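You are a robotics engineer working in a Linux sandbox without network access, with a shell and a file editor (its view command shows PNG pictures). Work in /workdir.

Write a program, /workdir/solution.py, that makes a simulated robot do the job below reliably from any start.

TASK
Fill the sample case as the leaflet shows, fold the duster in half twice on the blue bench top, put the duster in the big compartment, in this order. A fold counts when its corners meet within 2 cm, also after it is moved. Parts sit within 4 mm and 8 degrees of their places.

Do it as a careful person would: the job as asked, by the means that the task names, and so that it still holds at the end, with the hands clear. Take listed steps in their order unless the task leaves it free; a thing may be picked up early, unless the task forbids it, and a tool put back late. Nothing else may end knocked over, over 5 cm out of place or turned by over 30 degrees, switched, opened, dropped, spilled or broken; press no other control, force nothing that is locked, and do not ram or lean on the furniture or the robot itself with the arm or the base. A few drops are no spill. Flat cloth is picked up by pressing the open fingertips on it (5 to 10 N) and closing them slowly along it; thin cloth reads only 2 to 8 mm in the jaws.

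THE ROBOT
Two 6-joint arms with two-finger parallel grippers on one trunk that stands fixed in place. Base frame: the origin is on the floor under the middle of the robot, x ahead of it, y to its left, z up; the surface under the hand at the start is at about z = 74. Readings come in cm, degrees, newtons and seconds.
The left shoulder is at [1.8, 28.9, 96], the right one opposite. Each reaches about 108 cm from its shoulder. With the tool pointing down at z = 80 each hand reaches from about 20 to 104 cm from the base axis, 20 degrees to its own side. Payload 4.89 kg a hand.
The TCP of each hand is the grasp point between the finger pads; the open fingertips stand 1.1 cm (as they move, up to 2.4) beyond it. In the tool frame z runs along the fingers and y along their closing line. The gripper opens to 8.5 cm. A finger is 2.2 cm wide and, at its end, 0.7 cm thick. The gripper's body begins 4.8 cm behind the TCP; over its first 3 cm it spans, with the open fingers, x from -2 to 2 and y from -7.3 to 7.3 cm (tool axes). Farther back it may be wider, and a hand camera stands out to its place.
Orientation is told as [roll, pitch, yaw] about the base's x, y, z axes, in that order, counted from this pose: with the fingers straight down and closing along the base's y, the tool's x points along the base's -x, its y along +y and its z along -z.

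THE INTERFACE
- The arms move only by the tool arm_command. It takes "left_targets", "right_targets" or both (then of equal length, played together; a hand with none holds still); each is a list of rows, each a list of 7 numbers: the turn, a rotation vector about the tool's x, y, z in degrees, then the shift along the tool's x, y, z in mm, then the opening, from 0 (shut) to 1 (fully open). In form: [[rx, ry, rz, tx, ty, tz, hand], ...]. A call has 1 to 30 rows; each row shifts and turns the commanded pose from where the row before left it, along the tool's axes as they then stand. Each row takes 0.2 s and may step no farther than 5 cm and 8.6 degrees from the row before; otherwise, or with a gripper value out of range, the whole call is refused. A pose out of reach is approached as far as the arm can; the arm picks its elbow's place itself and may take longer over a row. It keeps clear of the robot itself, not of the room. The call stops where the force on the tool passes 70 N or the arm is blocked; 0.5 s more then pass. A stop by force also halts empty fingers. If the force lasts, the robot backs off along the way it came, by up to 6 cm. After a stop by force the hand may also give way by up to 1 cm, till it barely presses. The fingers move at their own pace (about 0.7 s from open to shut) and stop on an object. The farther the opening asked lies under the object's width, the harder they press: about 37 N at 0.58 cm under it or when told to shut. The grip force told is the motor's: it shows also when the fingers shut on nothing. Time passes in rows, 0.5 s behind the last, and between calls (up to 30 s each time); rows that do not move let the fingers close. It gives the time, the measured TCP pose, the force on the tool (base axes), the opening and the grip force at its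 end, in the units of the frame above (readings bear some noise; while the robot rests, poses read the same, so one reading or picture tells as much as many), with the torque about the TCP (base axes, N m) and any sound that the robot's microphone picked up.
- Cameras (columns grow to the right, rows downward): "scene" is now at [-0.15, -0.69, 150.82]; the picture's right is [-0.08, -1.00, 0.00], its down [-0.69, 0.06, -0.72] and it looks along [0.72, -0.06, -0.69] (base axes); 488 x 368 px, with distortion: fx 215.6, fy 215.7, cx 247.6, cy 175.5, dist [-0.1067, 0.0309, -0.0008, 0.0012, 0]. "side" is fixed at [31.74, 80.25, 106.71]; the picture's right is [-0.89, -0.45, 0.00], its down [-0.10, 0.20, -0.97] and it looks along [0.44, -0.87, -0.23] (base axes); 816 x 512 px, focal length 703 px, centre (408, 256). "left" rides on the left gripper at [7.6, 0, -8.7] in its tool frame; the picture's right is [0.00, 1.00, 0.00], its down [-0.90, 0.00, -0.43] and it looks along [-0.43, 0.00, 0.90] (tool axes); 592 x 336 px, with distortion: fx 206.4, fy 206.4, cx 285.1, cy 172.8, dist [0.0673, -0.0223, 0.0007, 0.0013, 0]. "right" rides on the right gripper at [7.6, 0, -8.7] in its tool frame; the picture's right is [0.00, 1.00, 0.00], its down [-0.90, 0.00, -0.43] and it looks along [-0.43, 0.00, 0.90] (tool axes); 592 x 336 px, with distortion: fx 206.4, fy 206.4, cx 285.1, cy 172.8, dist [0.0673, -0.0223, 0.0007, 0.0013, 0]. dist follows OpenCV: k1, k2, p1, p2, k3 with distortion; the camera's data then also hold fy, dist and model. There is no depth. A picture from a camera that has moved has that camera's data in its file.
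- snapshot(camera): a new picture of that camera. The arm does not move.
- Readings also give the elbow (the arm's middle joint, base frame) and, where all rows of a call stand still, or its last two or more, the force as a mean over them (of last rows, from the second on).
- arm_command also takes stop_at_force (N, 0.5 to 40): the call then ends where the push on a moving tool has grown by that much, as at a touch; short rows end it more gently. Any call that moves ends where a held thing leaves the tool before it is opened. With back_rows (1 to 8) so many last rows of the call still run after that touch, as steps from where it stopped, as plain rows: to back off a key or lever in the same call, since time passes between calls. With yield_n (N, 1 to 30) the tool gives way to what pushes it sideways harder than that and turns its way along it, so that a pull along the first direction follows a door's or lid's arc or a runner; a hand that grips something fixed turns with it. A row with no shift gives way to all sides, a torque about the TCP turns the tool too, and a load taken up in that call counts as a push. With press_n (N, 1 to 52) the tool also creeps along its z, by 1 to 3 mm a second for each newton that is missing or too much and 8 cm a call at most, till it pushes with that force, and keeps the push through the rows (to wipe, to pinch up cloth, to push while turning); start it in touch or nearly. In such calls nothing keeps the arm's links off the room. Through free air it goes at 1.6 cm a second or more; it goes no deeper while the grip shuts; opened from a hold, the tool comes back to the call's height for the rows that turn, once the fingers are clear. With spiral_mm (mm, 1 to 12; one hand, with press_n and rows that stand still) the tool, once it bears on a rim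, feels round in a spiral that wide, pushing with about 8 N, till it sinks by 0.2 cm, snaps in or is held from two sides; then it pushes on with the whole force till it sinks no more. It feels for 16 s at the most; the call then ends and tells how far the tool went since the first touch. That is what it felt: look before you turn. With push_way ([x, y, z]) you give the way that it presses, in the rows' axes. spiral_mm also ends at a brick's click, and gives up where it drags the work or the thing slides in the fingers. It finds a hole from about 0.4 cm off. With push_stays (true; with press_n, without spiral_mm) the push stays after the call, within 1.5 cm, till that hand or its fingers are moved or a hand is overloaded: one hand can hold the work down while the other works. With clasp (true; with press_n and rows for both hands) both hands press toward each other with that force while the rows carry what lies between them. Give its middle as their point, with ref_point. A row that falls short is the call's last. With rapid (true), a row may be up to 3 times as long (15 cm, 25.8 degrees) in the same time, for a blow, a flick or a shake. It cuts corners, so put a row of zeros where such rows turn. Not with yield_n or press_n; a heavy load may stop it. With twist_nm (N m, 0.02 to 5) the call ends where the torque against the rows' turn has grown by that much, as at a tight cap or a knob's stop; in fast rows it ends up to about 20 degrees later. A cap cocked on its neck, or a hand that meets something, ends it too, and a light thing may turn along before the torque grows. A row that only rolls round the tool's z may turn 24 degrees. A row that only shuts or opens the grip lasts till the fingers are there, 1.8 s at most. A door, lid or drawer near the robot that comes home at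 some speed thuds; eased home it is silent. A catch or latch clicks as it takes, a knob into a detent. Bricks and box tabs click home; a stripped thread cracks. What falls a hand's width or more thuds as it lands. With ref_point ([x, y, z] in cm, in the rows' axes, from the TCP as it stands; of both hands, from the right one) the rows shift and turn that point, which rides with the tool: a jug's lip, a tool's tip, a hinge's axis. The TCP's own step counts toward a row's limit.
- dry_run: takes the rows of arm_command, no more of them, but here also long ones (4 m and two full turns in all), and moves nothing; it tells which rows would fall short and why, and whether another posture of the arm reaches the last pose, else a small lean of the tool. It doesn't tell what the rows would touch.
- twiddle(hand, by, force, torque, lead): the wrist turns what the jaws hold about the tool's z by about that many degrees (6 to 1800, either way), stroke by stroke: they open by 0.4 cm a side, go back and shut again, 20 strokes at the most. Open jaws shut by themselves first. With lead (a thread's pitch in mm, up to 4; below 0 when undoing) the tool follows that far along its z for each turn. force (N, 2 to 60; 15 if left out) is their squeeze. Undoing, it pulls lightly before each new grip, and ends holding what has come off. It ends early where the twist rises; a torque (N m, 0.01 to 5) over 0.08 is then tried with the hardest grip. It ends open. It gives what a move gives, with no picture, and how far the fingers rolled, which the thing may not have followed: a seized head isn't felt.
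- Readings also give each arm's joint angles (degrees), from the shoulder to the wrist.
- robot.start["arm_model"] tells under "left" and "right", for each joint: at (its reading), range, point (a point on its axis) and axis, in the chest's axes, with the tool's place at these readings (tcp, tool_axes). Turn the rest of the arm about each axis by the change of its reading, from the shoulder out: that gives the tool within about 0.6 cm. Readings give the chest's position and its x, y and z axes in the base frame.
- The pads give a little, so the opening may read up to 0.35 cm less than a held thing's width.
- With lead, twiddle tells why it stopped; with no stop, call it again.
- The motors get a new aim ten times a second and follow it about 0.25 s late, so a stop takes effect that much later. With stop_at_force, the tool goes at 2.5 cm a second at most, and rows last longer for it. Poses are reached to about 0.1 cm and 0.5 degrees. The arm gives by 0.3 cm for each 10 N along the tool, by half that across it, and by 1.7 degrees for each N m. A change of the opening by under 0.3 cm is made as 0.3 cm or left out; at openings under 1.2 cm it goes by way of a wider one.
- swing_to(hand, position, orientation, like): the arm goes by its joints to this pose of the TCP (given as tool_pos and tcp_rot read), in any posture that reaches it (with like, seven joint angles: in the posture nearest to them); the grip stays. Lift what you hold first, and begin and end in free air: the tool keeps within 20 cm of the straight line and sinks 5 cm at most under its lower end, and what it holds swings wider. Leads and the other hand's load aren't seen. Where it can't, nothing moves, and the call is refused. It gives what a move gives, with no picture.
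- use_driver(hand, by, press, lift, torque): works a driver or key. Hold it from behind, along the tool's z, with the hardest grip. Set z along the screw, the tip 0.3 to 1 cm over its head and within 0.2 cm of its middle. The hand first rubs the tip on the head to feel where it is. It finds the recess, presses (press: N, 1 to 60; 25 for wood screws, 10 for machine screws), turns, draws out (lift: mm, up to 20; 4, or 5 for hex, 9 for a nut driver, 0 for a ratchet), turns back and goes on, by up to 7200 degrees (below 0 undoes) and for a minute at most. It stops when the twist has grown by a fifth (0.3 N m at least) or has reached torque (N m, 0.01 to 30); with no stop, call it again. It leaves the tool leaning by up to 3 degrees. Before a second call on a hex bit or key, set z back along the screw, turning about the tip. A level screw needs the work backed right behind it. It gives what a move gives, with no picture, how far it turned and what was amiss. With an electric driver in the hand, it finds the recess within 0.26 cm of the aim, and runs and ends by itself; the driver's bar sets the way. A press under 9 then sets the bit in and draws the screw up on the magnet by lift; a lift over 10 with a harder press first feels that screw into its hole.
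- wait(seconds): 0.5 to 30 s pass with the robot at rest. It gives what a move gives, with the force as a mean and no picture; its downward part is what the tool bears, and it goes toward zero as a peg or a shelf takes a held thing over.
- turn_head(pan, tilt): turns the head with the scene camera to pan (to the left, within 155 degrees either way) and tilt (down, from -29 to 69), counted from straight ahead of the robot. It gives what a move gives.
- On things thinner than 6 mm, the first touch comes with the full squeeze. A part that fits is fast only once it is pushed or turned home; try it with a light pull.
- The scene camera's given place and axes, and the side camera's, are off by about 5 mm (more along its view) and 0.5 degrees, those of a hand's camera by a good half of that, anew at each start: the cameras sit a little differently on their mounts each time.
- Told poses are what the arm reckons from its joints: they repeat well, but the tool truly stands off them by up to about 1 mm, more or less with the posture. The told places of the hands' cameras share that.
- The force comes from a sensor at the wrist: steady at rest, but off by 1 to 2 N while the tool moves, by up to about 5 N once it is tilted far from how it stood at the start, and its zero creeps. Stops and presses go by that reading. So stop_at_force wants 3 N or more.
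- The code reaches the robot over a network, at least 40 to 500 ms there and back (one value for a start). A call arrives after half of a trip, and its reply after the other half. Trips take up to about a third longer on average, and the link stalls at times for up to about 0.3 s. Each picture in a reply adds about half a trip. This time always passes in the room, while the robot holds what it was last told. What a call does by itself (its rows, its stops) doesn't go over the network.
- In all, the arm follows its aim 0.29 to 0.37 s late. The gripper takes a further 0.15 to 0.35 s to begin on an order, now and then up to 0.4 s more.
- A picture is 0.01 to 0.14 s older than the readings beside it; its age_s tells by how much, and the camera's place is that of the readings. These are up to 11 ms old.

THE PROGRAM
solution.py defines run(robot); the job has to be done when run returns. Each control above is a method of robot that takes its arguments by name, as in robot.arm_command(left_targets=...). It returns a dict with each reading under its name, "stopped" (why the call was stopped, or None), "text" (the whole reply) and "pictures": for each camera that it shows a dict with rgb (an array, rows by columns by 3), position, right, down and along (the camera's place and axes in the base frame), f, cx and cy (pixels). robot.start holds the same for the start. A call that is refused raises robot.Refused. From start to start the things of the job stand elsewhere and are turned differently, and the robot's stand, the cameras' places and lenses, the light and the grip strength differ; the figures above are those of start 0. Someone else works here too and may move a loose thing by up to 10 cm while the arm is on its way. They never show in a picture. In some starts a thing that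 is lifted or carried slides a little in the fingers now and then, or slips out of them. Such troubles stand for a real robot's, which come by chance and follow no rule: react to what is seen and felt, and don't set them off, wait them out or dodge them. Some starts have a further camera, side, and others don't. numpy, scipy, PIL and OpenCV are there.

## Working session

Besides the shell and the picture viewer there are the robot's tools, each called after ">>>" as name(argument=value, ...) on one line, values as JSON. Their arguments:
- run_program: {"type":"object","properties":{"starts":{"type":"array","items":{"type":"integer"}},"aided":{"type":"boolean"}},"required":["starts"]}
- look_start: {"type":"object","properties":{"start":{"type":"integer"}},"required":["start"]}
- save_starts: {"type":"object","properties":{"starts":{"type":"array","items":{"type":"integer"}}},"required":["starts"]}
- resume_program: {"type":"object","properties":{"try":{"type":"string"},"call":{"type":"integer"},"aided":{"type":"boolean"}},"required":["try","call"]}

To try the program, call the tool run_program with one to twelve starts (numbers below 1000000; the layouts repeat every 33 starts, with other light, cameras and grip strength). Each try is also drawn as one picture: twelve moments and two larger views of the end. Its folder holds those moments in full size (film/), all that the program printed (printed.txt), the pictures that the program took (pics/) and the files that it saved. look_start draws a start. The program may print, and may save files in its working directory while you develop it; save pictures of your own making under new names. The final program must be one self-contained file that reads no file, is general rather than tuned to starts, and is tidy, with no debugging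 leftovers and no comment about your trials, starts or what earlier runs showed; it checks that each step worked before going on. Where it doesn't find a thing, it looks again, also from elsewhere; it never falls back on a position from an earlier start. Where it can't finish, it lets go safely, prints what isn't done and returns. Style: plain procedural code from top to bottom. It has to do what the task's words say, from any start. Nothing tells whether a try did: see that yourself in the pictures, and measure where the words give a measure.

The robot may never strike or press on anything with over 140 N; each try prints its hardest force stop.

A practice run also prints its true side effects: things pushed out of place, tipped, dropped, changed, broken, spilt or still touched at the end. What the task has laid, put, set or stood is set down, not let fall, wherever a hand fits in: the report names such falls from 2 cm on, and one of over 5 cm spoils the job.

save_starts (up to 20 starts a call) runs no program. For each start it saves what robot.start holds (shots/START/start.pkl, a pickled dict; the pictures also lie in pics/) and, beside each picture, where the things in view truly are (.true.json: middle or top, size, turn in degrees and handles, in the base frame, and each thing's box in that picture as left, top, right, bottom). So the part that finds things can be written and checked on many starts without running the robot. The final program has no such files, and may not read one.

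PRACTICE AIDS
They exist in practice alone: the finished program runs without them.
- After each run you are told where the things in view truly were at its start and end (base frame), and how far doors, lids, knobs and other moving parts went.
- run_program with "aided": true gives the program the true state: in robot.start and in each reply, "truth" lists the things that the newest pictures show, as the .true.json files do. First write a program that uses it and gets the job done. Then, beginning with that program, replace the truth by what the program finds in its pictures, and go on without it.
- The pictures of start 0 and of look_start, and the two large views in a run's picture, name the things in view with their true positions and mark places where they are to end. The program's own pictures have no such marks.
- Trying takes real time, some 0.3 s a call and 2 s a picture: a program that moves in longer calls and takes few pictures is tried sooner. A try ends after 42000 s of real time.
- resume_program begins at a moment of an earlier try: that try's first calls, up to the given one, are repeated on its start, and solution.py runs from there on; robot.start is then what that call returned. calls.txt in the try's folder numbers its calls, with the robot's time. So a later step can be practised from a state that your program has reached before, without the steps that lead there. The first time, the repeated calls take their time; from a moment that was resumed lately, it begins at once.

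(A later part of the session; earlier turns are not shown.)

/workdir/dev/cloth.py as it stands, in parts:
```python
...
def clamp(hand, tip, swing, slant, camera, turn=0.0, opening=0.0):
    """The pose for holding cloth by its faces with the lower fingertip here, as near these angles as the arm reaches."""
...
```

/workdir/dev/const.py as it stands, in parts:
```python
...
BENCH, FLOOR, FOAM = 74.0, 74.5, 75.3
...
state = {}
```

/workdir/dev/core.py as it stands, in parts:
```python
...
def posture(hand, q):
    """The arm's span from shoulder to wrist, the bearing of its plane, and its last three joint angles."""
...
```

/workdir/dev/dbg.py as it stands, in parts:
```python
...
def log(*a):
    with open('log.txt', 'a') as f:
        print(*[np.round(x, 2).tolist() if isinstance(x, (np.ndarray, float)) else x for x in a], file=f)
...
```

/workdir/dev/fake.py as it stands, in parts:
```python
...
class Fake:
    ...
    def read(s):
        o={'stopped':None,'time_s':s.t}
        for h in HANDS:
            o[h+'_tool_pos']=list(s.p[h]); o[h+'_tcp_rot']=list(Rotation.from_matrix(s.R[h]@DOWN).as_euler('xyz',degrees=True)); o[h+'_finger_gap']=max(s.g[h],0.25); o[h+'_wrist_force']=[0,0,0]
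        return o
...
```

View /workdir/tmp/a.png

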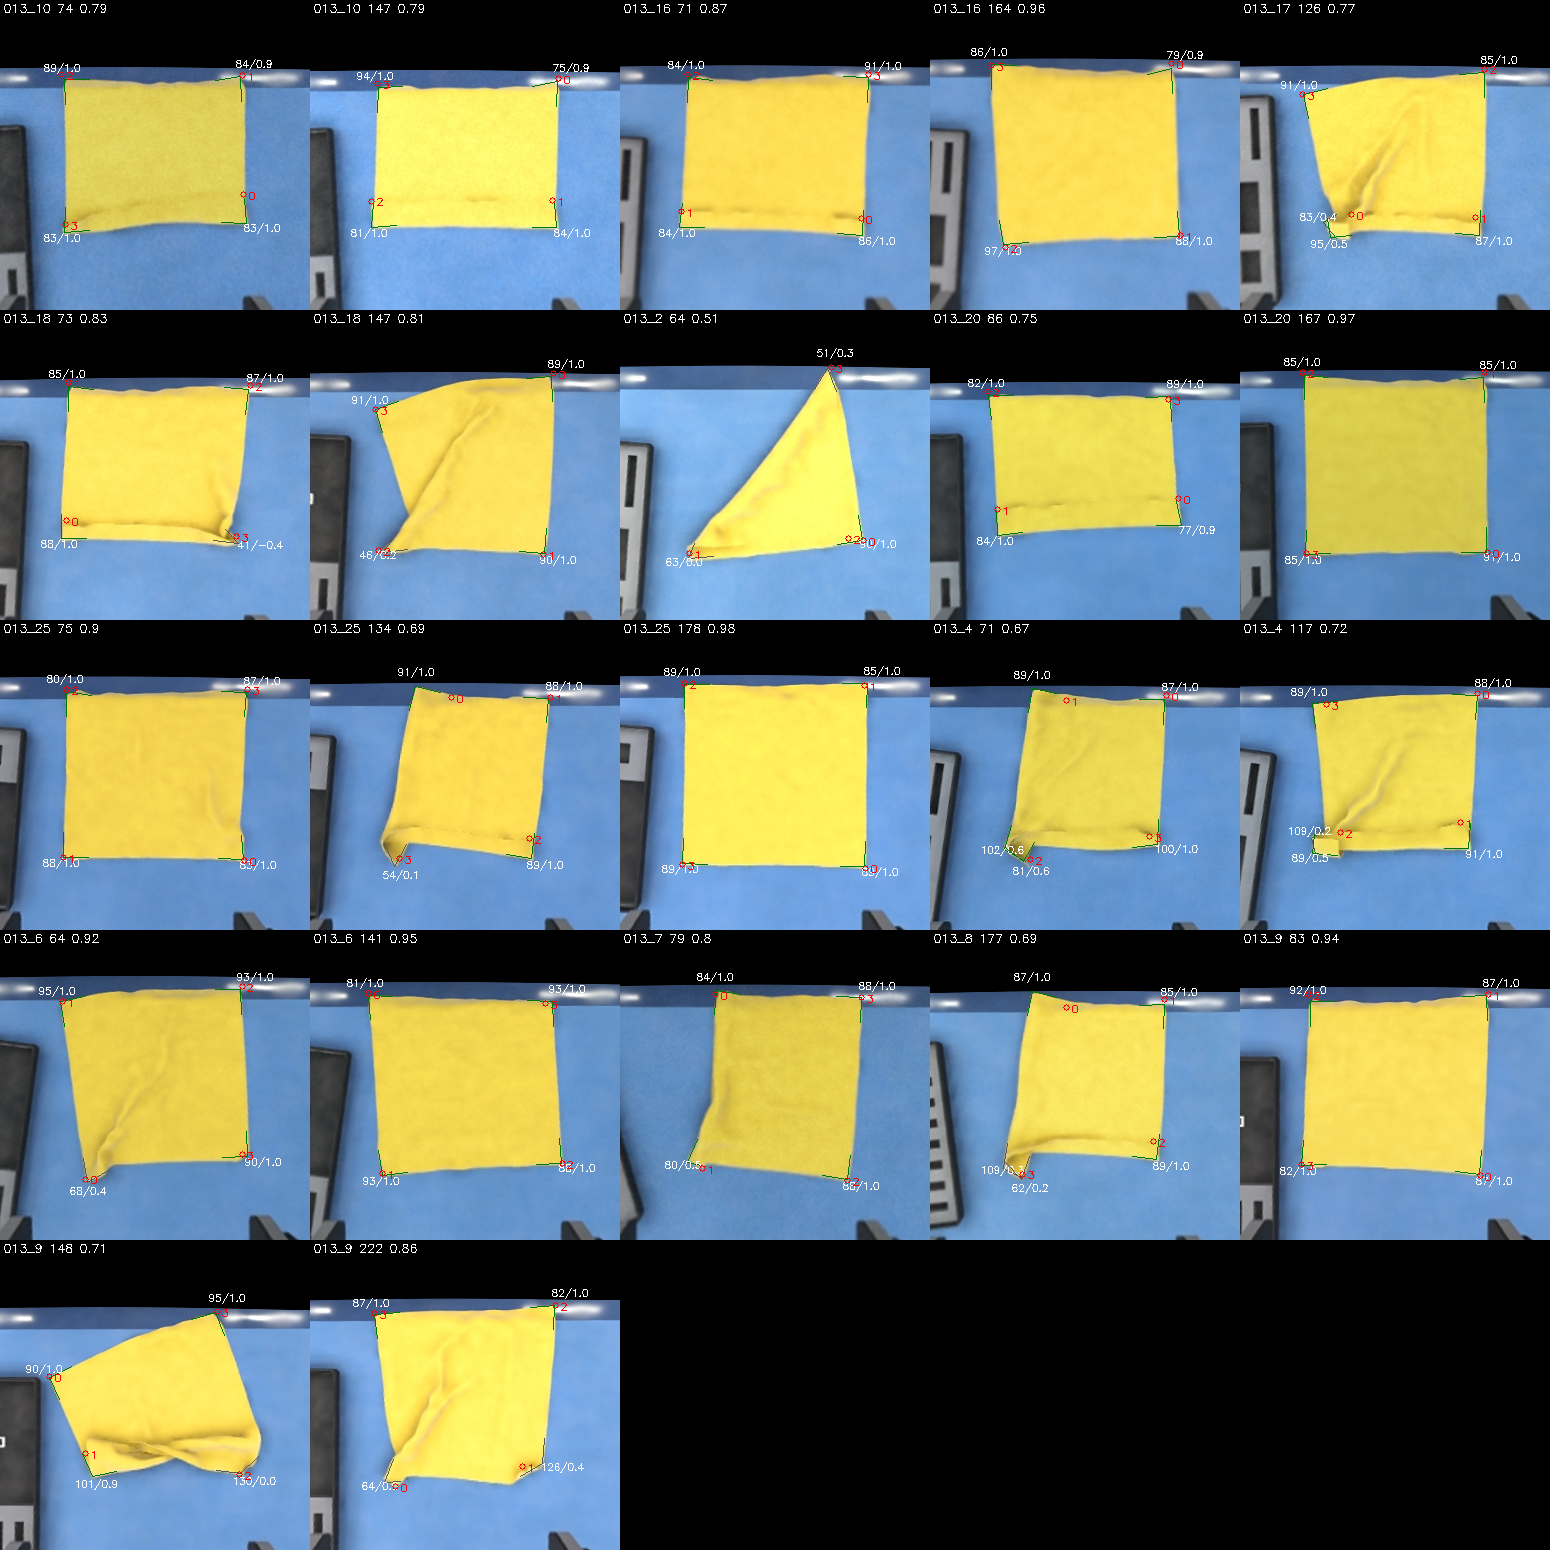

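```bash
cd /workdir && sed -n '/taken #59/,/look #102/p' runs/013_start10/log.txt | cut -c1-330 | sed 's/real [0-9]* //'
```

```text
taken #59 t 123.5 l [60.4, 37.8, 75.7, -96.1, 60.1, -12.0] F [2.7, -0.8, 12.0] gap 0.2  ([[59.0, 37.2, 76.4], [63.6, 38.0, 74.8], [83.0, 25.4, 74.3], [74.9, 21.1, 82.5]], 0.39, 82.5)
brought #61 t 127.5 l [56.9, 41.2, 106.9, -90.0, 0.5, -40.2] F [1.4, 0.7, 0.6] gap 0.16 r [57.0, 16.3, 106.8, 90.0, -0.1, 39.9] F [1.3, -1.5, -1.6] gap 0.2  ([[56.9, 41.5, 108.7], [54.1, 43.4, 79.3], [54.4, 14.2, 78.9], [57.0, 17.8, 107.5]], 0.18, 108.7)
brought #62 t 132.0 l [79.8, 41.2, 81.6, -90.1, -0.3, -39.9] F [0.6, 0.3, 0.8] gap 0.16 r [79.9, 16.3, 81.9, 89.8, 0.4, 40.3] F [0.9, -1.4, -1.2] gap 0.2  ([[79.8, 41.5, 83.4], [62.8, 43.0, 67.0], [62.3, 13.9, 66.8], [79.9, 17.8, 82.6]], 0.61, 83.4)
head #63 t 132.0  ([[79.8, 41.5, 83.4], [62.6, 43.0, 67.0], [62.6, 13.9, 66.8], [79.9, 17.8, 82.6]], 0.6, 83.4)
   excess 17 2.65
brought #64 t 133.9 l [82.5, 41.3, 81.8, -89.9, 0.2, -39.8] F [-0.1, 0.8, 0.3] gap 0.16 r [82.6, 16.3, 81.8, 90.2, -0.4, 39.8] F [1.0, -1.3, -1.1] gap 0.2  ([[82.6, 41.6, 83.6], [62.1, 43.2, 69.9], [62.0, 14.0, 69.7], [82.6, 17.8, 82.5]], 0.68, 83.6)
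head #65 t 133.9  ([[82.5, 41.6, 83.6], [62.0, 43.2, 70.0], [61.5, 14.0, 69.9], [82.6, 17.8, 82.5]], 0.69, 83.6)
   excess 19.65 1.57
brought #66 t 135.6 l [84.1, 41.2, 81.9, -90.0, 0.1, -40.1] F [0.1, 0.1, 1.0] gap 0.16 r [84.2, 16.2, 81.8, 89.7, 0.1, 39.8] F [0.9, -1.7, -0.6] gap 0.2  ([[84.1, 41.5, 83.7], [61.3, 43.2, 72.0], [61.4, 14.0, 71.6], [84.2, 17.7, 82.5]], 0.75, 83.7)
head #67 t 135.6  ([[84.1, 41.5, 83.6], [61.1, 43.2, 72.2], [60.8, 14.0, 72.0], [84.2, 17.7, 82.5]], 0.76, 83.6)
   excess 21.22 0.61
released #70 t 141.6 l [84.3, 46.3, 85.4, -89.8, -0.2, -40.3] F [0.0, 0.2, 0.3] gap 4.52 r [84.1, 11.1, 85.4, 89.6, 0.2, 40.2] F [1.4, -1.3, -1.1] gap 4.48  ([[80.3, 43.3, 74.3], [61.1, 43.2, 72.2], [61.0, 14.0, 71.8], [85.1, 14.6, 76.5]], 0.79, 76.5)
== spread True
look #74 t 152.3 l [77.0, 25.8, 106.7, -0.2, 0.1, 0.1] F [0.8, 0.5, -0.8] gap 8.52  ([[80.3, 43.3, 74.3], [61.1, 43.2, 72.2], [61.0, 14.0, 71.8], [85.1, 14.6, 76.5]], 0.79, 76.5)
== attempt 1 0
== box 0 [73.96, 28.96, 90.35] [29.41, 24.8] 0.92
look #76 t 154.5 l [65.5, 28.7, 100.6, 0.2, 10.2, -0.1] F [0.4, 0.9, -0.9] gap 8.52  ([[80.3, 43.3, 74.3], [61.1, 43.2, 72.2], [61.0, 14.0, 71.8], [85.1, 14.6, 76.5]], 0.79, 76.5)
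   edge [60.77, 28.76, 0.53] 28.28
slid #78 t 160.2 l [67.0, 28.8, 75.4, 0.1, 0.2, 0.0] F [1.4, 0.1, 3.8] gap 8.08  ([[79.2, 43.2, 74.3], [61.4, 43.4, 70.9], [61.0, 14.1, 70.5], [83.8, 14.4, 76.5]], 0.74, 76.5)
look #81 t 163.5 l [65.5, 28.7, 100.6, 0.1, 9.9, 0.0] F [0.8, -0.2, -0.6] gap 8.52  ([[79.2, 43.2, 74.3], [61.4, 43.4, 70.9], [61.1, 14.1, 70.4], [83.8, 14.4, 76.5]], 0.74, 76.5)
   edge [60.89, 28.97, -0.03] 27.33
slid #83 t 169.3 l [67.2, 28.8, 75.4, -0.3, 0.3, -0.0] F [2.1, 0.4, 3.6] gap 8.08  ([[77.9, 43.0, 74.3], [62.4, 43.2, 69.5], [61.7, 13.8, 69.2], [82.7, 14.3, 76.5]], 0.72, 76.5)
look #86 t 172.7 l [65.6, 28.7, 100.6, 0.3, 9.7, 0.1] F [0.8, 0.2, -0.5] gap 8.52  ([[77.9, 43.0, 74.3], [62.1, 43.1, 69.4], [61.7, 13.7, 69.2], [82.7, 14.3, 76.5]], 0.72, 76.5)
   edge [61.68, 28.76, -0.11] 28.83
slid #88 t 178.3 l [67.1, 28.8, 75.4, -0.2, 0.1, -0.1] F [1.8, -0.2, 3.4] gap 8.08  ([[75.8, 43.0, 74.3], [63.4, 42.8, 67.1], [63.3, 13.9, 66.8], [80.6, 14.3, 76.5]], 0.63, 76.5)
look #91 t 181.6 l [65.4, 28.6, 100.5, 0.2, 10.1, 0.5] F [0.2, 0.2, -0.5] gap 8.52  ([[75.8, 43.0, 74.3], [62.7, 42.9, 67.1], [62.4, 13.8, 66.8], [80.6, 14.3, 76.5]], 0.64, 76.5)
   edge [61.93, 28.55, 1.09] 28.6
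slid #93 t 187.4 l [67.0, 28.7, 75.3, -0.1, 0.0, 0.0] F [1.6, -0.1, 3.1] gap 8.08  ([[73.6, 42.9, 74.3], [61.7, 43.4, 65.3], [61.9, 14.3, 63.8], [77.6, 14.0, 76.5]], 0.56, 76.5)
look #96 t 190.8 l [65.5, 28.8, 100.6, -0.1, 10.0, -0.0] F [0.6, 0.6, -0.8] gap 8.52  ([[73.6, 42.9, 74.3], [62.6, 43.4, 65.2], [62.8, 14.3, 63.7], [77.6, 14.0, 76.5]], 0.55, 76.5)
   edge [61.85, 28.6, 2.41] 27.92
slid #98 t 196.4 l [67.0, 28.8, 75.4, -0.2, 0.1, -0.0] F [1.6, 0.4, 3.7] gap 8.08  ([[71.7, 42.7, 74.3], [61.8, 43.5, 63.3], [62.5, 14.7, 61.4], [74.9, 13.7, 76.5]], 0.49, 76.5)
== fold 0 False
look #102 t 204.2 l [77.2, 25.9, 106.5, -0.1, -0.2, 0.2] F [1.0, 0.2, -1.3] gap 8.52  ([[69.8, 42.8, 74.3], [62.9, 42.5, 61.0], [62.7, 13.9, 60.7], [74.4, 13.9, 76.5]], 0.44, 76.5)
```

```bash
cd /workdir && for s in 4:172 8:61; do r=${s%:*}; n=${s#*:}; grep -B4 -A3 "^taken #$n " runs/013_start$r/log.txt | cut -c1-330 | sed 's/real [0-9]* //'; echo; done; grep -h "^head \[" runs/013_*/log.txt; python - <<'EOF'
import re,glob,numpy as np,ast
np.set_printoptions(precision=1,suppress=True,linewidth=200)
for f in sorted(glob.glob('runs/013_*/log.txt')):
    L=open(f).read().split('\n'); front=float([l for l in L if l.startswith('zone')][0].split()[3])
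    for i,l in enumerate(L):
        if l.startswith('   tail') and L[i+1].startswith('scooped') and '([[' in L[i-1]:
            C=np.array(ast.literal_eval(L[i-1][L[i-1].index('([['):])[0]); tip=np.array(ast.literal_eval(re.findall(r'\[.*?\]',l)[0]))
            k=np.argmin(np.linalg.norm(C[:,:2]-tip,axis=1)); sc=L[i+1]; tk=L[i+2]
            q=np.array(ast.literal_eval(re.findall(r'\[.*?\]',tk)[0])) if '[' in tk else None
            F=ast.literal_eval(re.findall(r'\[.*?\]',sc)[1])
            d=np.sort(np.linalg.norm(C-C[k],axis=1))[1]
            print(f[9:-8],tk.split()[1],tk.split()[6],'true',C[k]-[front,tip[1],74],'seen %.1f'%(tip[0]-front),' '.join(l.split()[3:7]),'next %.1f'%d,'F',F,re.findall(r'gap [\d.]+',tk))
EOF
```

```text
released #168 t 317.1 l [72.1, 55.2, 87.0, -89.6, 0.1, -24.9] F [-0.1, 0.0, -1.3] gap 4.52  ([[55.8, 38.3, 71.4], [73.1, 20.6, 81.1], [64.9, 40.8, 74.8], [74.9, 51.4, 74.1]], 0.4, 81.4)
head #169 t 317.1  ([[55.8, 38.4, 71.4], [73.1, 20.6, 81.1], [64.9, 40.8, 74.8], [74.9, 51.4, 74.1]], 0.4, 81.4)
   tail [53.35, 36.84] angle 66 inward 12 [13.2, 8.6] depth 4.15
scooped #171 t 321.1 l [51.5, 37.9, 77.2, -97.9, 48.8, -19.8] F [-0.5, -0.1, -2.9] gap 6.53  ([[55.8, 38.4, 71.4], [73.1, 20.6, 81.1], [64.9, 40.8, 74.8], [74.9, 51.4, 74.1]], 0.4, 81.4)
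taken #172 t 323.1 l [51.5, 37.9, 77.2, -98.0, 49.3, -19.9] F [-0.2, -0.2, -2.9] gap 4.92  ([[55.8, 38.4, 71.4], [73.1, 20.6, 81.1], [64.9, 40.8, 74.8], [74.9, 51.4, 74.1]], 0.4, 81.4)
brought #174 t 327.3 l [52.0, 49.2, 106.9, -89.9, 0.5, -40.0] F [-0.2, 0.6, -1.1] gap 0.0 r [52.0, 25.1, 106.8, 90.0, -0.3, 40.0] F [-0.2, 2.0, -2.7] gap 0.26  ([[48.0, 26.6, 84.9], [53.1, 23.8, 106.1], [47.7, 37.9, 84.4], [49.5, 28.2, 70.2]], 0.12, 106.5)
== spread False
brought #176 t 334.9 r [74.3, 31.2, 82.3, 93.3, 17.5, 20.3] F [-1.2, -0.1, -0.4] gap 0.26  ([[69.1, 32.8, 74.2], [75.4, 29.8, 82.4], [76.2, 38.3, 74.1], [62.0, 31.6, 74.7]], 0.27, 82.4)

released #57 t 109.0 l [64.6, 46.3, 86.9, -89.7, 0.3, -24.7] F [-0.6, -0.7, -1.0] gap 4.54  ([[64.7, 27.6, 82.1], [58.3, 31.6, 75.5], [63.2, 32.1, 74.1], [56.8, 47.4, 70.4]], 0.25, 82.1)
head #58 t 109.0  ([[64.7, 27.6, 82.1], [58.3, 31.6, 75.5], [63.2, 32.1, 74.1], [56.8, 47.4, 70.4]], 0.25, 82.1)
   tail [54.01, 45.5] angle 115 inward -11 [6.0, 6.6] depth 3.49
scooped #60 t 113.2 l [52.0, 45.4, 77.8, -96.4, 51.8, -14.0] F [-0.1, -0.9, -1.3] gap 6.56  ([[64.7, 27.6, 82.2], [58.3, 31.6, 75.5], [63.2, 32.1, 74.1], [56.8, 47.4, 70.4]], 0.25, 82.2)
taken #61 t 115.3 l [52.0, 45.4, 77.8, -96.4, 51.9, -14.0] F [-0.1, -1.0, -1.4] gap 4.86  ([[64.7, 27.6, 82.1], [58.3, 31.6, 75.5], [63.2, 32.1, 74.1], [56.8, 47.4, 70.4]], 0.25, 82.1)
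brought #63 t 119.9 l [52.1, 48.1, 106.9, -90.0, -0.1, -40.0] F [0.0, -1.8, -1.2] gap 0.0 r [52.0, 21.6, 106.8, 89.9, 0.2, 39.9] F [-1.1, -2.6, 0.7] gap 0.16  ([[52.1, 23.1, 107.2], [40.7, 23.0, 80.9], [59.0, 22.1, 76.1], [42.9, 20.8, 79.5]], 0.16, 107.2)
== spread False
brought #65 t 127.6 r [74.4, 29.0, 82.3, 92.3, 11.2, 20.1] F [-1.2, -1.8, 1.0] gap 0.16  ([[74.6, 30.4, 82.1], [65.2, 35.7, 74.1], [76.2, 25.2, 74.1], [61.2, 29.8, 75.9]], 0.24, 82.1)

head [-0.65, -0.12, 0.0] 1.0 [-0.97, -0.12, -0.4]
head [0.55, 0.34, 0.0] 1.0 [0.49, 0.34, -0.05]
head [0.1, -0.43, 0.0] 1.0 [0.26, -0.43, -0.32]
head [-0.2, 0.18, 0.0] 1.0 [-0.31, 0.18, 0.11]
head [-0.4, 0.1, 0.0] 1.0 [-0.79, 0.1, -0.39]
head [0.55, -0.98, 0.0] 0.99 [0.76, -0.98, -0.15]
head [-0.55, 0.9, 0.0] 0.82 [-0.52, 0.9, 0.0]
head [-0.2, 0.5, 0.0] 1.0 [-0.3, 0.5, -0.28]
head [0.65, 0.63, 0.0] 1.0 [0.89, 0.63, 0.24]
head [-0.45, -0.09, 0.0] 1.0 [-0.48, -0.09, -0.13]
head [-0.6, -0.89, 0.0] 0.98 [-1.19, -0.89, -0.12]
head [0.65, -0.94, 0.0] 1.0 [0.92, -0.94, -0.03]
start10 #48 r true [-2.8  0.1 -1. ] seen -4.1 angle 80 inward -8 next 2.5 F [2.6, 0.6, 0.0] ['gap 0.2']
start10 #59 l true [-3.9  0.4 -1.3] seen -5.6 angle 58 inward 10 next 5.5 F [0.0, -0.3, 1.2] ['gap 0.2']
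start10 #117 r true [-2.8 -0.2 -0.1] seen -3.5 angle 76 inward 16 next 13.2 F [2.3, 0.2, -0.1] ['gap 0.2']
start10 #132 l true [-2.8  0.2 -1.1] seen -4.1 angle 77 inward 3 next 8.1 F [-0.2, -0.6, 0.7] ['gap 0.16']
start10 #188 r true [-2.4  0.1 -0.8] seen -3.7 angle 71 inward -12 next 15.1 F [2.9, 0.1, -0.6] ['gap 0.16']
start10 #201 l true [-2.8  0.  -0.7] seen -3.9 angle 75 inward 1 next 5.7 F [-0.4, -1.0, 1.2] ['gap 0.2']
start16 #38 r true [-2.4  0.5 -0.9] seen -3.5 angle 87 inward 26 next 3.9 F [2.5, 0.7, 0.3] ['gap 0.21']
start16 #53 l true [-3.1  0.9 -2.6] seen -5.2 angle 73 inward 22 next 22.2 F [2.8, -1.6, -1.7] ['gap 0.21']
start16 #135 r true [-2.7  0.5 -0.8] seen -3.8 angle 77 inward -24 next 14.0 F [2.3, 0.7, 0.2] ['gap 0.21']
start16 #146 l true [-2.2  0.5 -1.5] seen -3.6 angle 78 inward -26 next 9.4 F [2.9, -1.1, -1.9] ['gap 0.21']
start16 #199 r true [-3.   0.5 -0.6] seen -3.9 angle 84 inward 22 next 10.7 F [2.2, 0.4, 0.0] ['gap 0.21']
start16 #214 l true [-3.1  0.4 -0.2] seen -3.7 angle 84 inward 4 next 15.9 F [3.4, -1.2, -1.1] ['gap 0.21']
start17 #100 r true [-2.6  0.5 -1.2] seen -4.0 angle 76 inward -20 next 14.4 F [0.1, -1.2, -0.7] ['gap 0.21']
start17 #111 l true [-2.7  1.2 -2.6] seen -5.4 angle 81 inward 8 next 9.3 F [-4.1, -1.8, -5.9] ['gap 0.21']
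start17 #149 r true [-2.9  0.6 -1.6] seen -4.3 angle 87 inward 33 next 5.3 F [-0.2, -1.3, -0.9] ['gap 0.29']
start18 #40 r true [-2.5  0.4 -1.8] seen -4.0 angle 68 inward -15 next 6.2 F [2.8, 2.0, -2.3] ['gap 0.24']
start18 #57 l true [-2.6  0.5 -2.5] seen -4.0 angle 65 inward -33 next 6.7 F [-2.1, 1.3, -4.5] ['gap 0.36']
start18 #114 r true [-4.1 -0.4  0. ] seen -4.2 angle 58 inward -42 next 17.1 F [3.0, 2.4, -1.5] ['gap 0.28']
start18 #125 l true [-3.   0.8 -2.2] seen -4.9 angle 75 inward 5 next 6.3 F [-1.9, 1.0, -4.8] ['gap 0.2']
start18 #177 r true [-2.8  0.1 -0.3] seen -3.4 angle 85 inward -29 next 17.4 F [3.4, 2.4, -2.4] ['gap 0.2']
start18 #194 l true [-2.8  1.  -3.5] seen -5.5 angle 77 inward 22 next 18.1 F [-1.8, 1.3, -4.6] ['gap 0.32']
start2 #40 r true [-2.6  0.7 -2.4] seen -4.8 angle 85 inward 5 next 10.3 F [-0.6, -1.8, 0.1] ['gap 0.27']
start2 #51 l true [-2.7  0.6 -0.8] seen -3.6 angle 74 inward -16 next 1.8 F [2.7, -0.8, 0.5] ['gap 0.27']
start2 #81 r true [-3.3  0.9 -0.6] seen -3.3 angle 43 inward 2 next 12.6 F [-0.2, -1.8, -0.3] ['gap 0.27']
start2 #98 l true [-3.8  1.9 -3.4] seen -6.4 angle 46 inward 0 next 3.7 F [2.0, -0.8, -0.1] ['gap 0.47']
start20 #54 r true [-3.4  0.8  0. ] seen -3.7 angle 102 inward 30 next 2.2 F [-1.6, -0.9, 3.2] ['gap 0.21']
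start20 #69 l true [-2.8  0.6 -2. ] seen -4.6 angle 71 inward 9 next 12.3 F [0.7, 1.0, -0.1] ['gap 0.21']
start20 #133 r true [-2.5  0.2 -0.8] seen -3.7 angle 68 inward 1 next 9.4 F [-1.8, -0.5, 2.9] ['gap 0.17']
start20 #150 l true [-3.2  0.3  0. ] seen -3.7 angle 84 inward -21 next 17.7 F [0.5, 0.9, -0.5] ['gap 0.21']
start20 #206 r true [-2.8  0.5  0. ] seen -3.3 angle 86 inward 19 next 14.1 F [-1.8, -0.6, 2.2] ['gap 0.21']
start25 #42 r true [-2.4  0.7 -1.1] seen -3.6 angle 88 inward 44 next 7.2 F [-3.1, -1.0, 1.3] ['gap 0.2']
start25 #61 l true [-3.7  0.3 -0.4] seen -4.2 angle 30 inward -6 next 9.8 F [1.1, -1.2, -0.2] ['gap 0.32']
start25 #109 r true [-2.5  0.8 -1.6] seen -4.1 angle 77 inward -7 next 10.8 F [-2.9, -1.1, 1.5] ['gap 0.16']
start25 #120 l true [-3.4  1.  -1.9] seen -5.3 angle 66 inward 19 next 11.3 F [1.6, -1.2, 0.4] ['gap 0.2']
start25 #149 r true [-2.6  0.8 -1.7] seen -4.5 angle 70 inward 30 next 11.1 F [-2.6, -1.1, 1.5] ['gap 0.16']
start25 #164 l true [-3.1  0.4  0. ] seen -3.7 angle 72 inward 7 next 18.9 F [1.2, -0.8, 0.0] ['gap 0.2']
start4 #38 r true [-3.9  0.4  0.2] seen -4.5 angle 60 inward -9 next 10.5 F [-2.3, -1.1, -0.5] ['gap 0.2']
start4 #57 l true [-2.   1.8 -3. ] seen -4.6 angle 92 inward -12 next 10.0 F [0.1, -0.5, -3.4] ['gap 0.23']
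start4 #86 r true [-2.4  0.9 -1.9] seen -4.4 angle 80 inward -17 next 5.0 F [-2.1, -0.7, -1.5] ['gap 0.2']
start4 #101 l true [-2.3  1.  -2. ] seen -4.2 angle 74 inward 20 next 21.8 F [0.1, -0.2, -3.4] ['gap 0.2']
start4 #157 r true [-3.9 -0.1  1.6] seen -3.3 angle 53 inward 40 next 21.1 F [-2.3, -1.0, -1.1] ['gap 0.33']
start4 #172 l true [-2.2  1.6 -2.6] seen -4.6 angle 66 inward 12 next 10.0 F [-0.5, -0.1, -2.9] ['gap 4.92']
start4 #201 r true [-2.9  0.8 -1.5] seen -3.8 angle 92 inward 2 next 12.5 F [-2.0, -1.2, -1.5] ['gap 0.36']
start4 #218 l true [-2.6  0.9 -1.9] seen -4.4 angle 71 inward 11 next 22.0 F [-0.2, -0.2, -3.5] ['gap 0.2']
start6 #38 r true [-3.6  0.6 -0.8] seen -4.8 angle 66 inward 10 next 7.7 F [0.8, 0.6, 1.1] ['gap 0.2']
start6 #49 l true [-1.8  1.6 -2.1] seen -4.0 angle 77 inward 5 next 6.6 F [1.3, -0.7, -0.8] ['gap 0.2']
start6 #111 r true [-2.6  0.6 -0.5] seen -3.5 angle 88 inward -8 next 9.7 F [0.0, 0.0, 1.3] ['gap 0.2']
start6 #124 l true [-2.6  0.9 -1.1] seen -4.0 angle 74 inward -4 next 7.5 F [1.1, 0.3, -0.8] ['gap 0.2']
start7 #36 r true [-2.4  0.3 -1.5] seen -4.0 angle 82 inward -1 next 9.7 F [-1.4, 3.8, 1.4] ['gap 0.2']
start7 #57 l true [-3.1  0.6 -1.5] seen -4.7 angle 67 inward 10 next 8.3 F [1.1, 0.6, 0.0] ['gap 0.2']
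start7 #132 r true [  3.2  -0.5 -72. ] seen -3.2 angle 88 inward 46 next 6.5 F [-28.0, -19.8, -8.5] ['gap 4.12']
start7 #159 r true [  3.2  -0.3 -72. ] seen -3.1 angle 88 inward 46 next 6.5 F [-26.8, -19.6, -8.0] ['gap 3.77']
start8 #44 r true [-2.9  0.5 -0.3] seen -3.6 angle 70 inward 12 next 7.1 F [-3.1, -3.6, -0.3] ['gap 0.16']
start8 #61 l true [-1.2  1.9 -3.6] seen -4.0 angle 115 inward -11 next 16.7 F [-0.1, -0.9, -1.3] ['gap 4.86']
start8 #86 r true [-2.9  0.4  0.6] seen -3.3 angle 84 inward -6 next 17.1 F [-3.8, -2.9, 0.0] ['gap 0.19']
start8 #153 r true [-2.6  0.8 -1.4] seen -4.2 angle 78 inward -8 next 12.4 F [-3.2, -2.5, 0.6] ['gap 0.19']
start8 #164 l true [-3.6  0.9 -1. ] seen -4.9 angle 71 inward 15 next 10.5 F [-0.3, -1.4, -2.4] ['gap 0.19']
start8 #192 r true [-2.8  0.7 -0.3] seen -3.5 angle 60 inward 21 next 5.0 F [-2.9, -3.5, 0.4] ['gap 0.16']Traceback (most recent call last):
  File "<stdin>", line 12, in <module>
IndexError: list index out of range
```

```bash
cd /workdir && ls runs/013_start4 | head -12; sed -n '168,175p' runs/013_start4/calls.txt | cut -c1-400; cat runs/013_start4/printed.txt | head; cat > dev/t16.py <<'EOF'
exec(open('/workdir/dev/fake.py').read())
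state['front']=58
for y in (37.9,45.4,30,20):
  for sl in (10,20,28):
    print(y,sl)
    for x, z in ((-8, 6), (-8, -3), (-0.3, -4), (0, 0.2)):
        q=clamp('left', np.array([57.7 - abs(np.sin(np.radians(sl))) + x, y, BENCH + z]), 30, sl, 1, 0, 6.5); print('  ',q,np.array(posture('left',q)))
print(np.array(posture('left',np.array([51.5, 37.9, 77.2, -97.9, 48.8, -19.8]))),np.array(posture('left',np.array([52.0, 45.4, 77.8, -96.4, 51.8, -14.0]))))
EOF
python dev/t16.py
```

```text
calls.txt
film
film.png
log.txt
pics
printed.txt
s003_right.pkl
s006_left.pkl
s008_left.pkl
s010_left.pkl
s013_right.pkl
s015_right.pkl
168 317.1 s arm_command
169 317.2 s snapshot
170 319.9 s arm_command
171 321.1 s arm_command
172 323.1 s arm_command
173 324.7 s arm_command
174 327.3 s arm_command
175 330.9 s arm_command
37.9 10
   [ 51.21  38.65  83.21 -98.24  33.56 -26.63] [ 20.66  35.94 181.42 130.91 128.93]
   [ 50.95  38.21  74.41 -93.55  38.58 -10.81] [ 20.07  27.36 231.19 116.04 113.42]
   [ 57.33  38.21  73.69 -95.78  59.28 -12.07] [ 28.58  26.65 260.49 122.53 105.43]
   [ 57.63  38.21  77.89 -95.78  59.28 -12.07] [ 26.36  26.37 255.41 122.31 105.24]
37.9 20
   [ 51.04  38.65  83.21 -98.24  33.56 -26.63] [ 20.47  36.13 181.34 130.95 129.17]
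   [  49.4    38.65   74.63 -105.47   58.21  -30.47] [ 20.05  48.75 255.84 152.35 137.35]
   [  57.24   38.51   73.65 -101.63   57.13  -24.01] [ 28.58  33.46 251.65 137.23 113.95]
   [  57.54   38.51   77.85 -101.63   57.13  -24.01] [ 26.42  33.14 246.59 136.99 113.62]
37.9 28
   [ 50.94  38.73  83.18 -99.26  32.94 -29.79] [ 20.9   37.71 176.35 133.54 133.05]
   [  49.12   38.73   74.61 -108.39   59.59  -34.69] [ 20.01  51.42 250.2  157.42 145.9 ]
   [  57.2    38.73   73.6  -106.38   54.37  -33.38] [ 28.84  37.36 239.46 146.84 123.69]
   [  57.5    38.73   77.8  -106.38   54.37  -33.38] [ 26.82  37.02 234.42 146.64 123.19]
45.4 10
   [ 51.13  45.71  83.33 -93.26  35.61 -10.68] [ 20.16  38.93 190.6  119.92 125.91]
   [ 49.28  45.86  74.67 -99.77  64.16 -18.82] [ 20.6   58.49 261.84 152.57 138.83]
   [ 57.33  45.71  73.69 -95.78  59.28 -12.07] [ 28.35  39.46 253.13 132.54 115.55]
   [ 57.63  45.71  77.89 -95.78  59.28 -12.07] [ 26.23  39.08 247.94 132.26 115.21]
45.4 20
   [ 50.83  46.01  83.34 -97.15  37.3  -21.57] [ 20.49  45.96 179.5  131.52 138.26]
   [  48.96   46.01   74.63 -103.82   65.52  -25.54] [ 20.02  61.94 248.13 159.24 153.13]
   [  57.24   46.01   73.65 -101.63   57.13  -24.01] [ 28.48  44.6  238.02 144.58 127.29]
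   [  57.54   46.01   77.85 -101.63   57.13  -24.01] [ 26.56  44.22 232.75 144.35 126.75]
45.4 28
   [  50.42   46.23   83.41 -101.79   41.05  -30.87] [ 20.5   51.82 169.87 141.35 152.87]
   [  50.06   46.23   74.51 -103.56   46.42  -31.76] [ 20.35  54.72 200.15 146.23 157.56]
   [  57.2    46.23   73.6  -106.38   54.37  -33.38] [ 28.81  47.22 219.54 151.65 140.61]
   [  57.5    46.23   77.8  -106.38   54.37  -33.38] [ 27.15  46.85 214.15 151.51 139.89]
30 10
   [ 51.13  30.31  83.33 -93.26  35.61 -10.68] [ 20.79  11.22 205.24 106.44  99.45]
   [ 50.21  30.31  74.63 -94.78  50.42 -11.44] [ 21.59  13.8  261.87 110.56  99.23]
   [ 57.33  30.31  73.69 -95.78  59.28 -12.07] [ 30.07  11.38 261.8  109.79  96.02]
   [ 57.63  30.31  77.89 -95.78  59.28 -12.07] [ 27.9   11.27 256.85 109.69  95.96]
30 20
   [ 51.    30.61  83.26 -96.56  34.45 -21.33] [ 20.04  19.31 200.76 120.36 108.06]
   [  49.92   30.61   74.61 -100.27   51.5   -23.17] [ 21.17  24.46 264.15 128.76 108.18]
   [  57.24   30.61   73.65 -101.63   57.13  -24.01] [ 29.81  19.37 258.8  126.34 101.88]
   [  57.54   30.61   77.85 -101.63   57.13  -24.01] [ 27.6   19.17 253.94 126.18 101.74]
30 28
   [ 50.94  30.83  83.18 -99.26  32.94 -29.79] [ 20.16  24.79 193.53 130.08 116.32]
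   [  49.5    30.83   74.6  -106.38   54.37  -33.38] [ 22.    32.87 266.01 144.03 117.52]
   [  57.2    30.83   73.6  -106.38   54.37  -33.38] [ 30.13  24.54 252.55 138.13 108.13]
   [  57.5    30.83   77.8  -106.38   54.37  -33.38] [ 27.95  24.3  247.82 137.95 107.89]
20 10
   [ 49.63  20.31  83.69 -95.78  59.28 -12.07] [ 22.58  -9.62 256.44  91.64  85.2 ]
   [ 49.83  20.31  74.68 -95.44  56.33 -11.84] [ 26.87  -9.31 263.77  92.16  84.94]
   [ 57.33  20.31  73.69 -95.78  59.28 -12.07] [ 33.69  -7.38 255.84  93.59  86.31]
   [ 57.63  20.31  77.89 -95.78  59.28 -12.07] [ 31.75  -7.32 251.16  93.65  86.34]
20 20
   [  49.54   20.61   83.65 -101.63   57.13  -24.01] [ 21.     0.69 261.19 110.6   90.37]
   [  49.73   20.61   74.64 -100.94   54.32  -23.57] [ 25.76   0.66 267.97 110.56  90.39]
   [  57.24   20.61   73.65 -101.63   57.13  -24.01] [ 32.9    0.52 258.16 110.45  90.28]
   [  57.54   20.61   77.85 -101.63   57.13  -24.01] [ 30.85   0.51 253.55 110.44  90.27]
20 28
   [  49.5    20.83   83.6  -106.38   54.37  -33.38] [ 20.53   8.52 261.42 125.28  95.21]
   [  49.68   20.83   74.58 -105.42   51.74  -32.8 ] [ 25.54   8.25 267.58 124.81  95.46]
   [  57.2    20.83   73.6  -106.38   54.37  -33.38] [ 33.     6.42 257.31 123.51  93.85]
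   [  57.5    20.83   77.8  -106.38   54.37  -33.38] [ 30.88   6.36 252.85 123.46  93.81]
[ 19.03  35.23 243.1  132.   119.2 ] [ 19.27  45.41 239.16 134.53 127.64]
```

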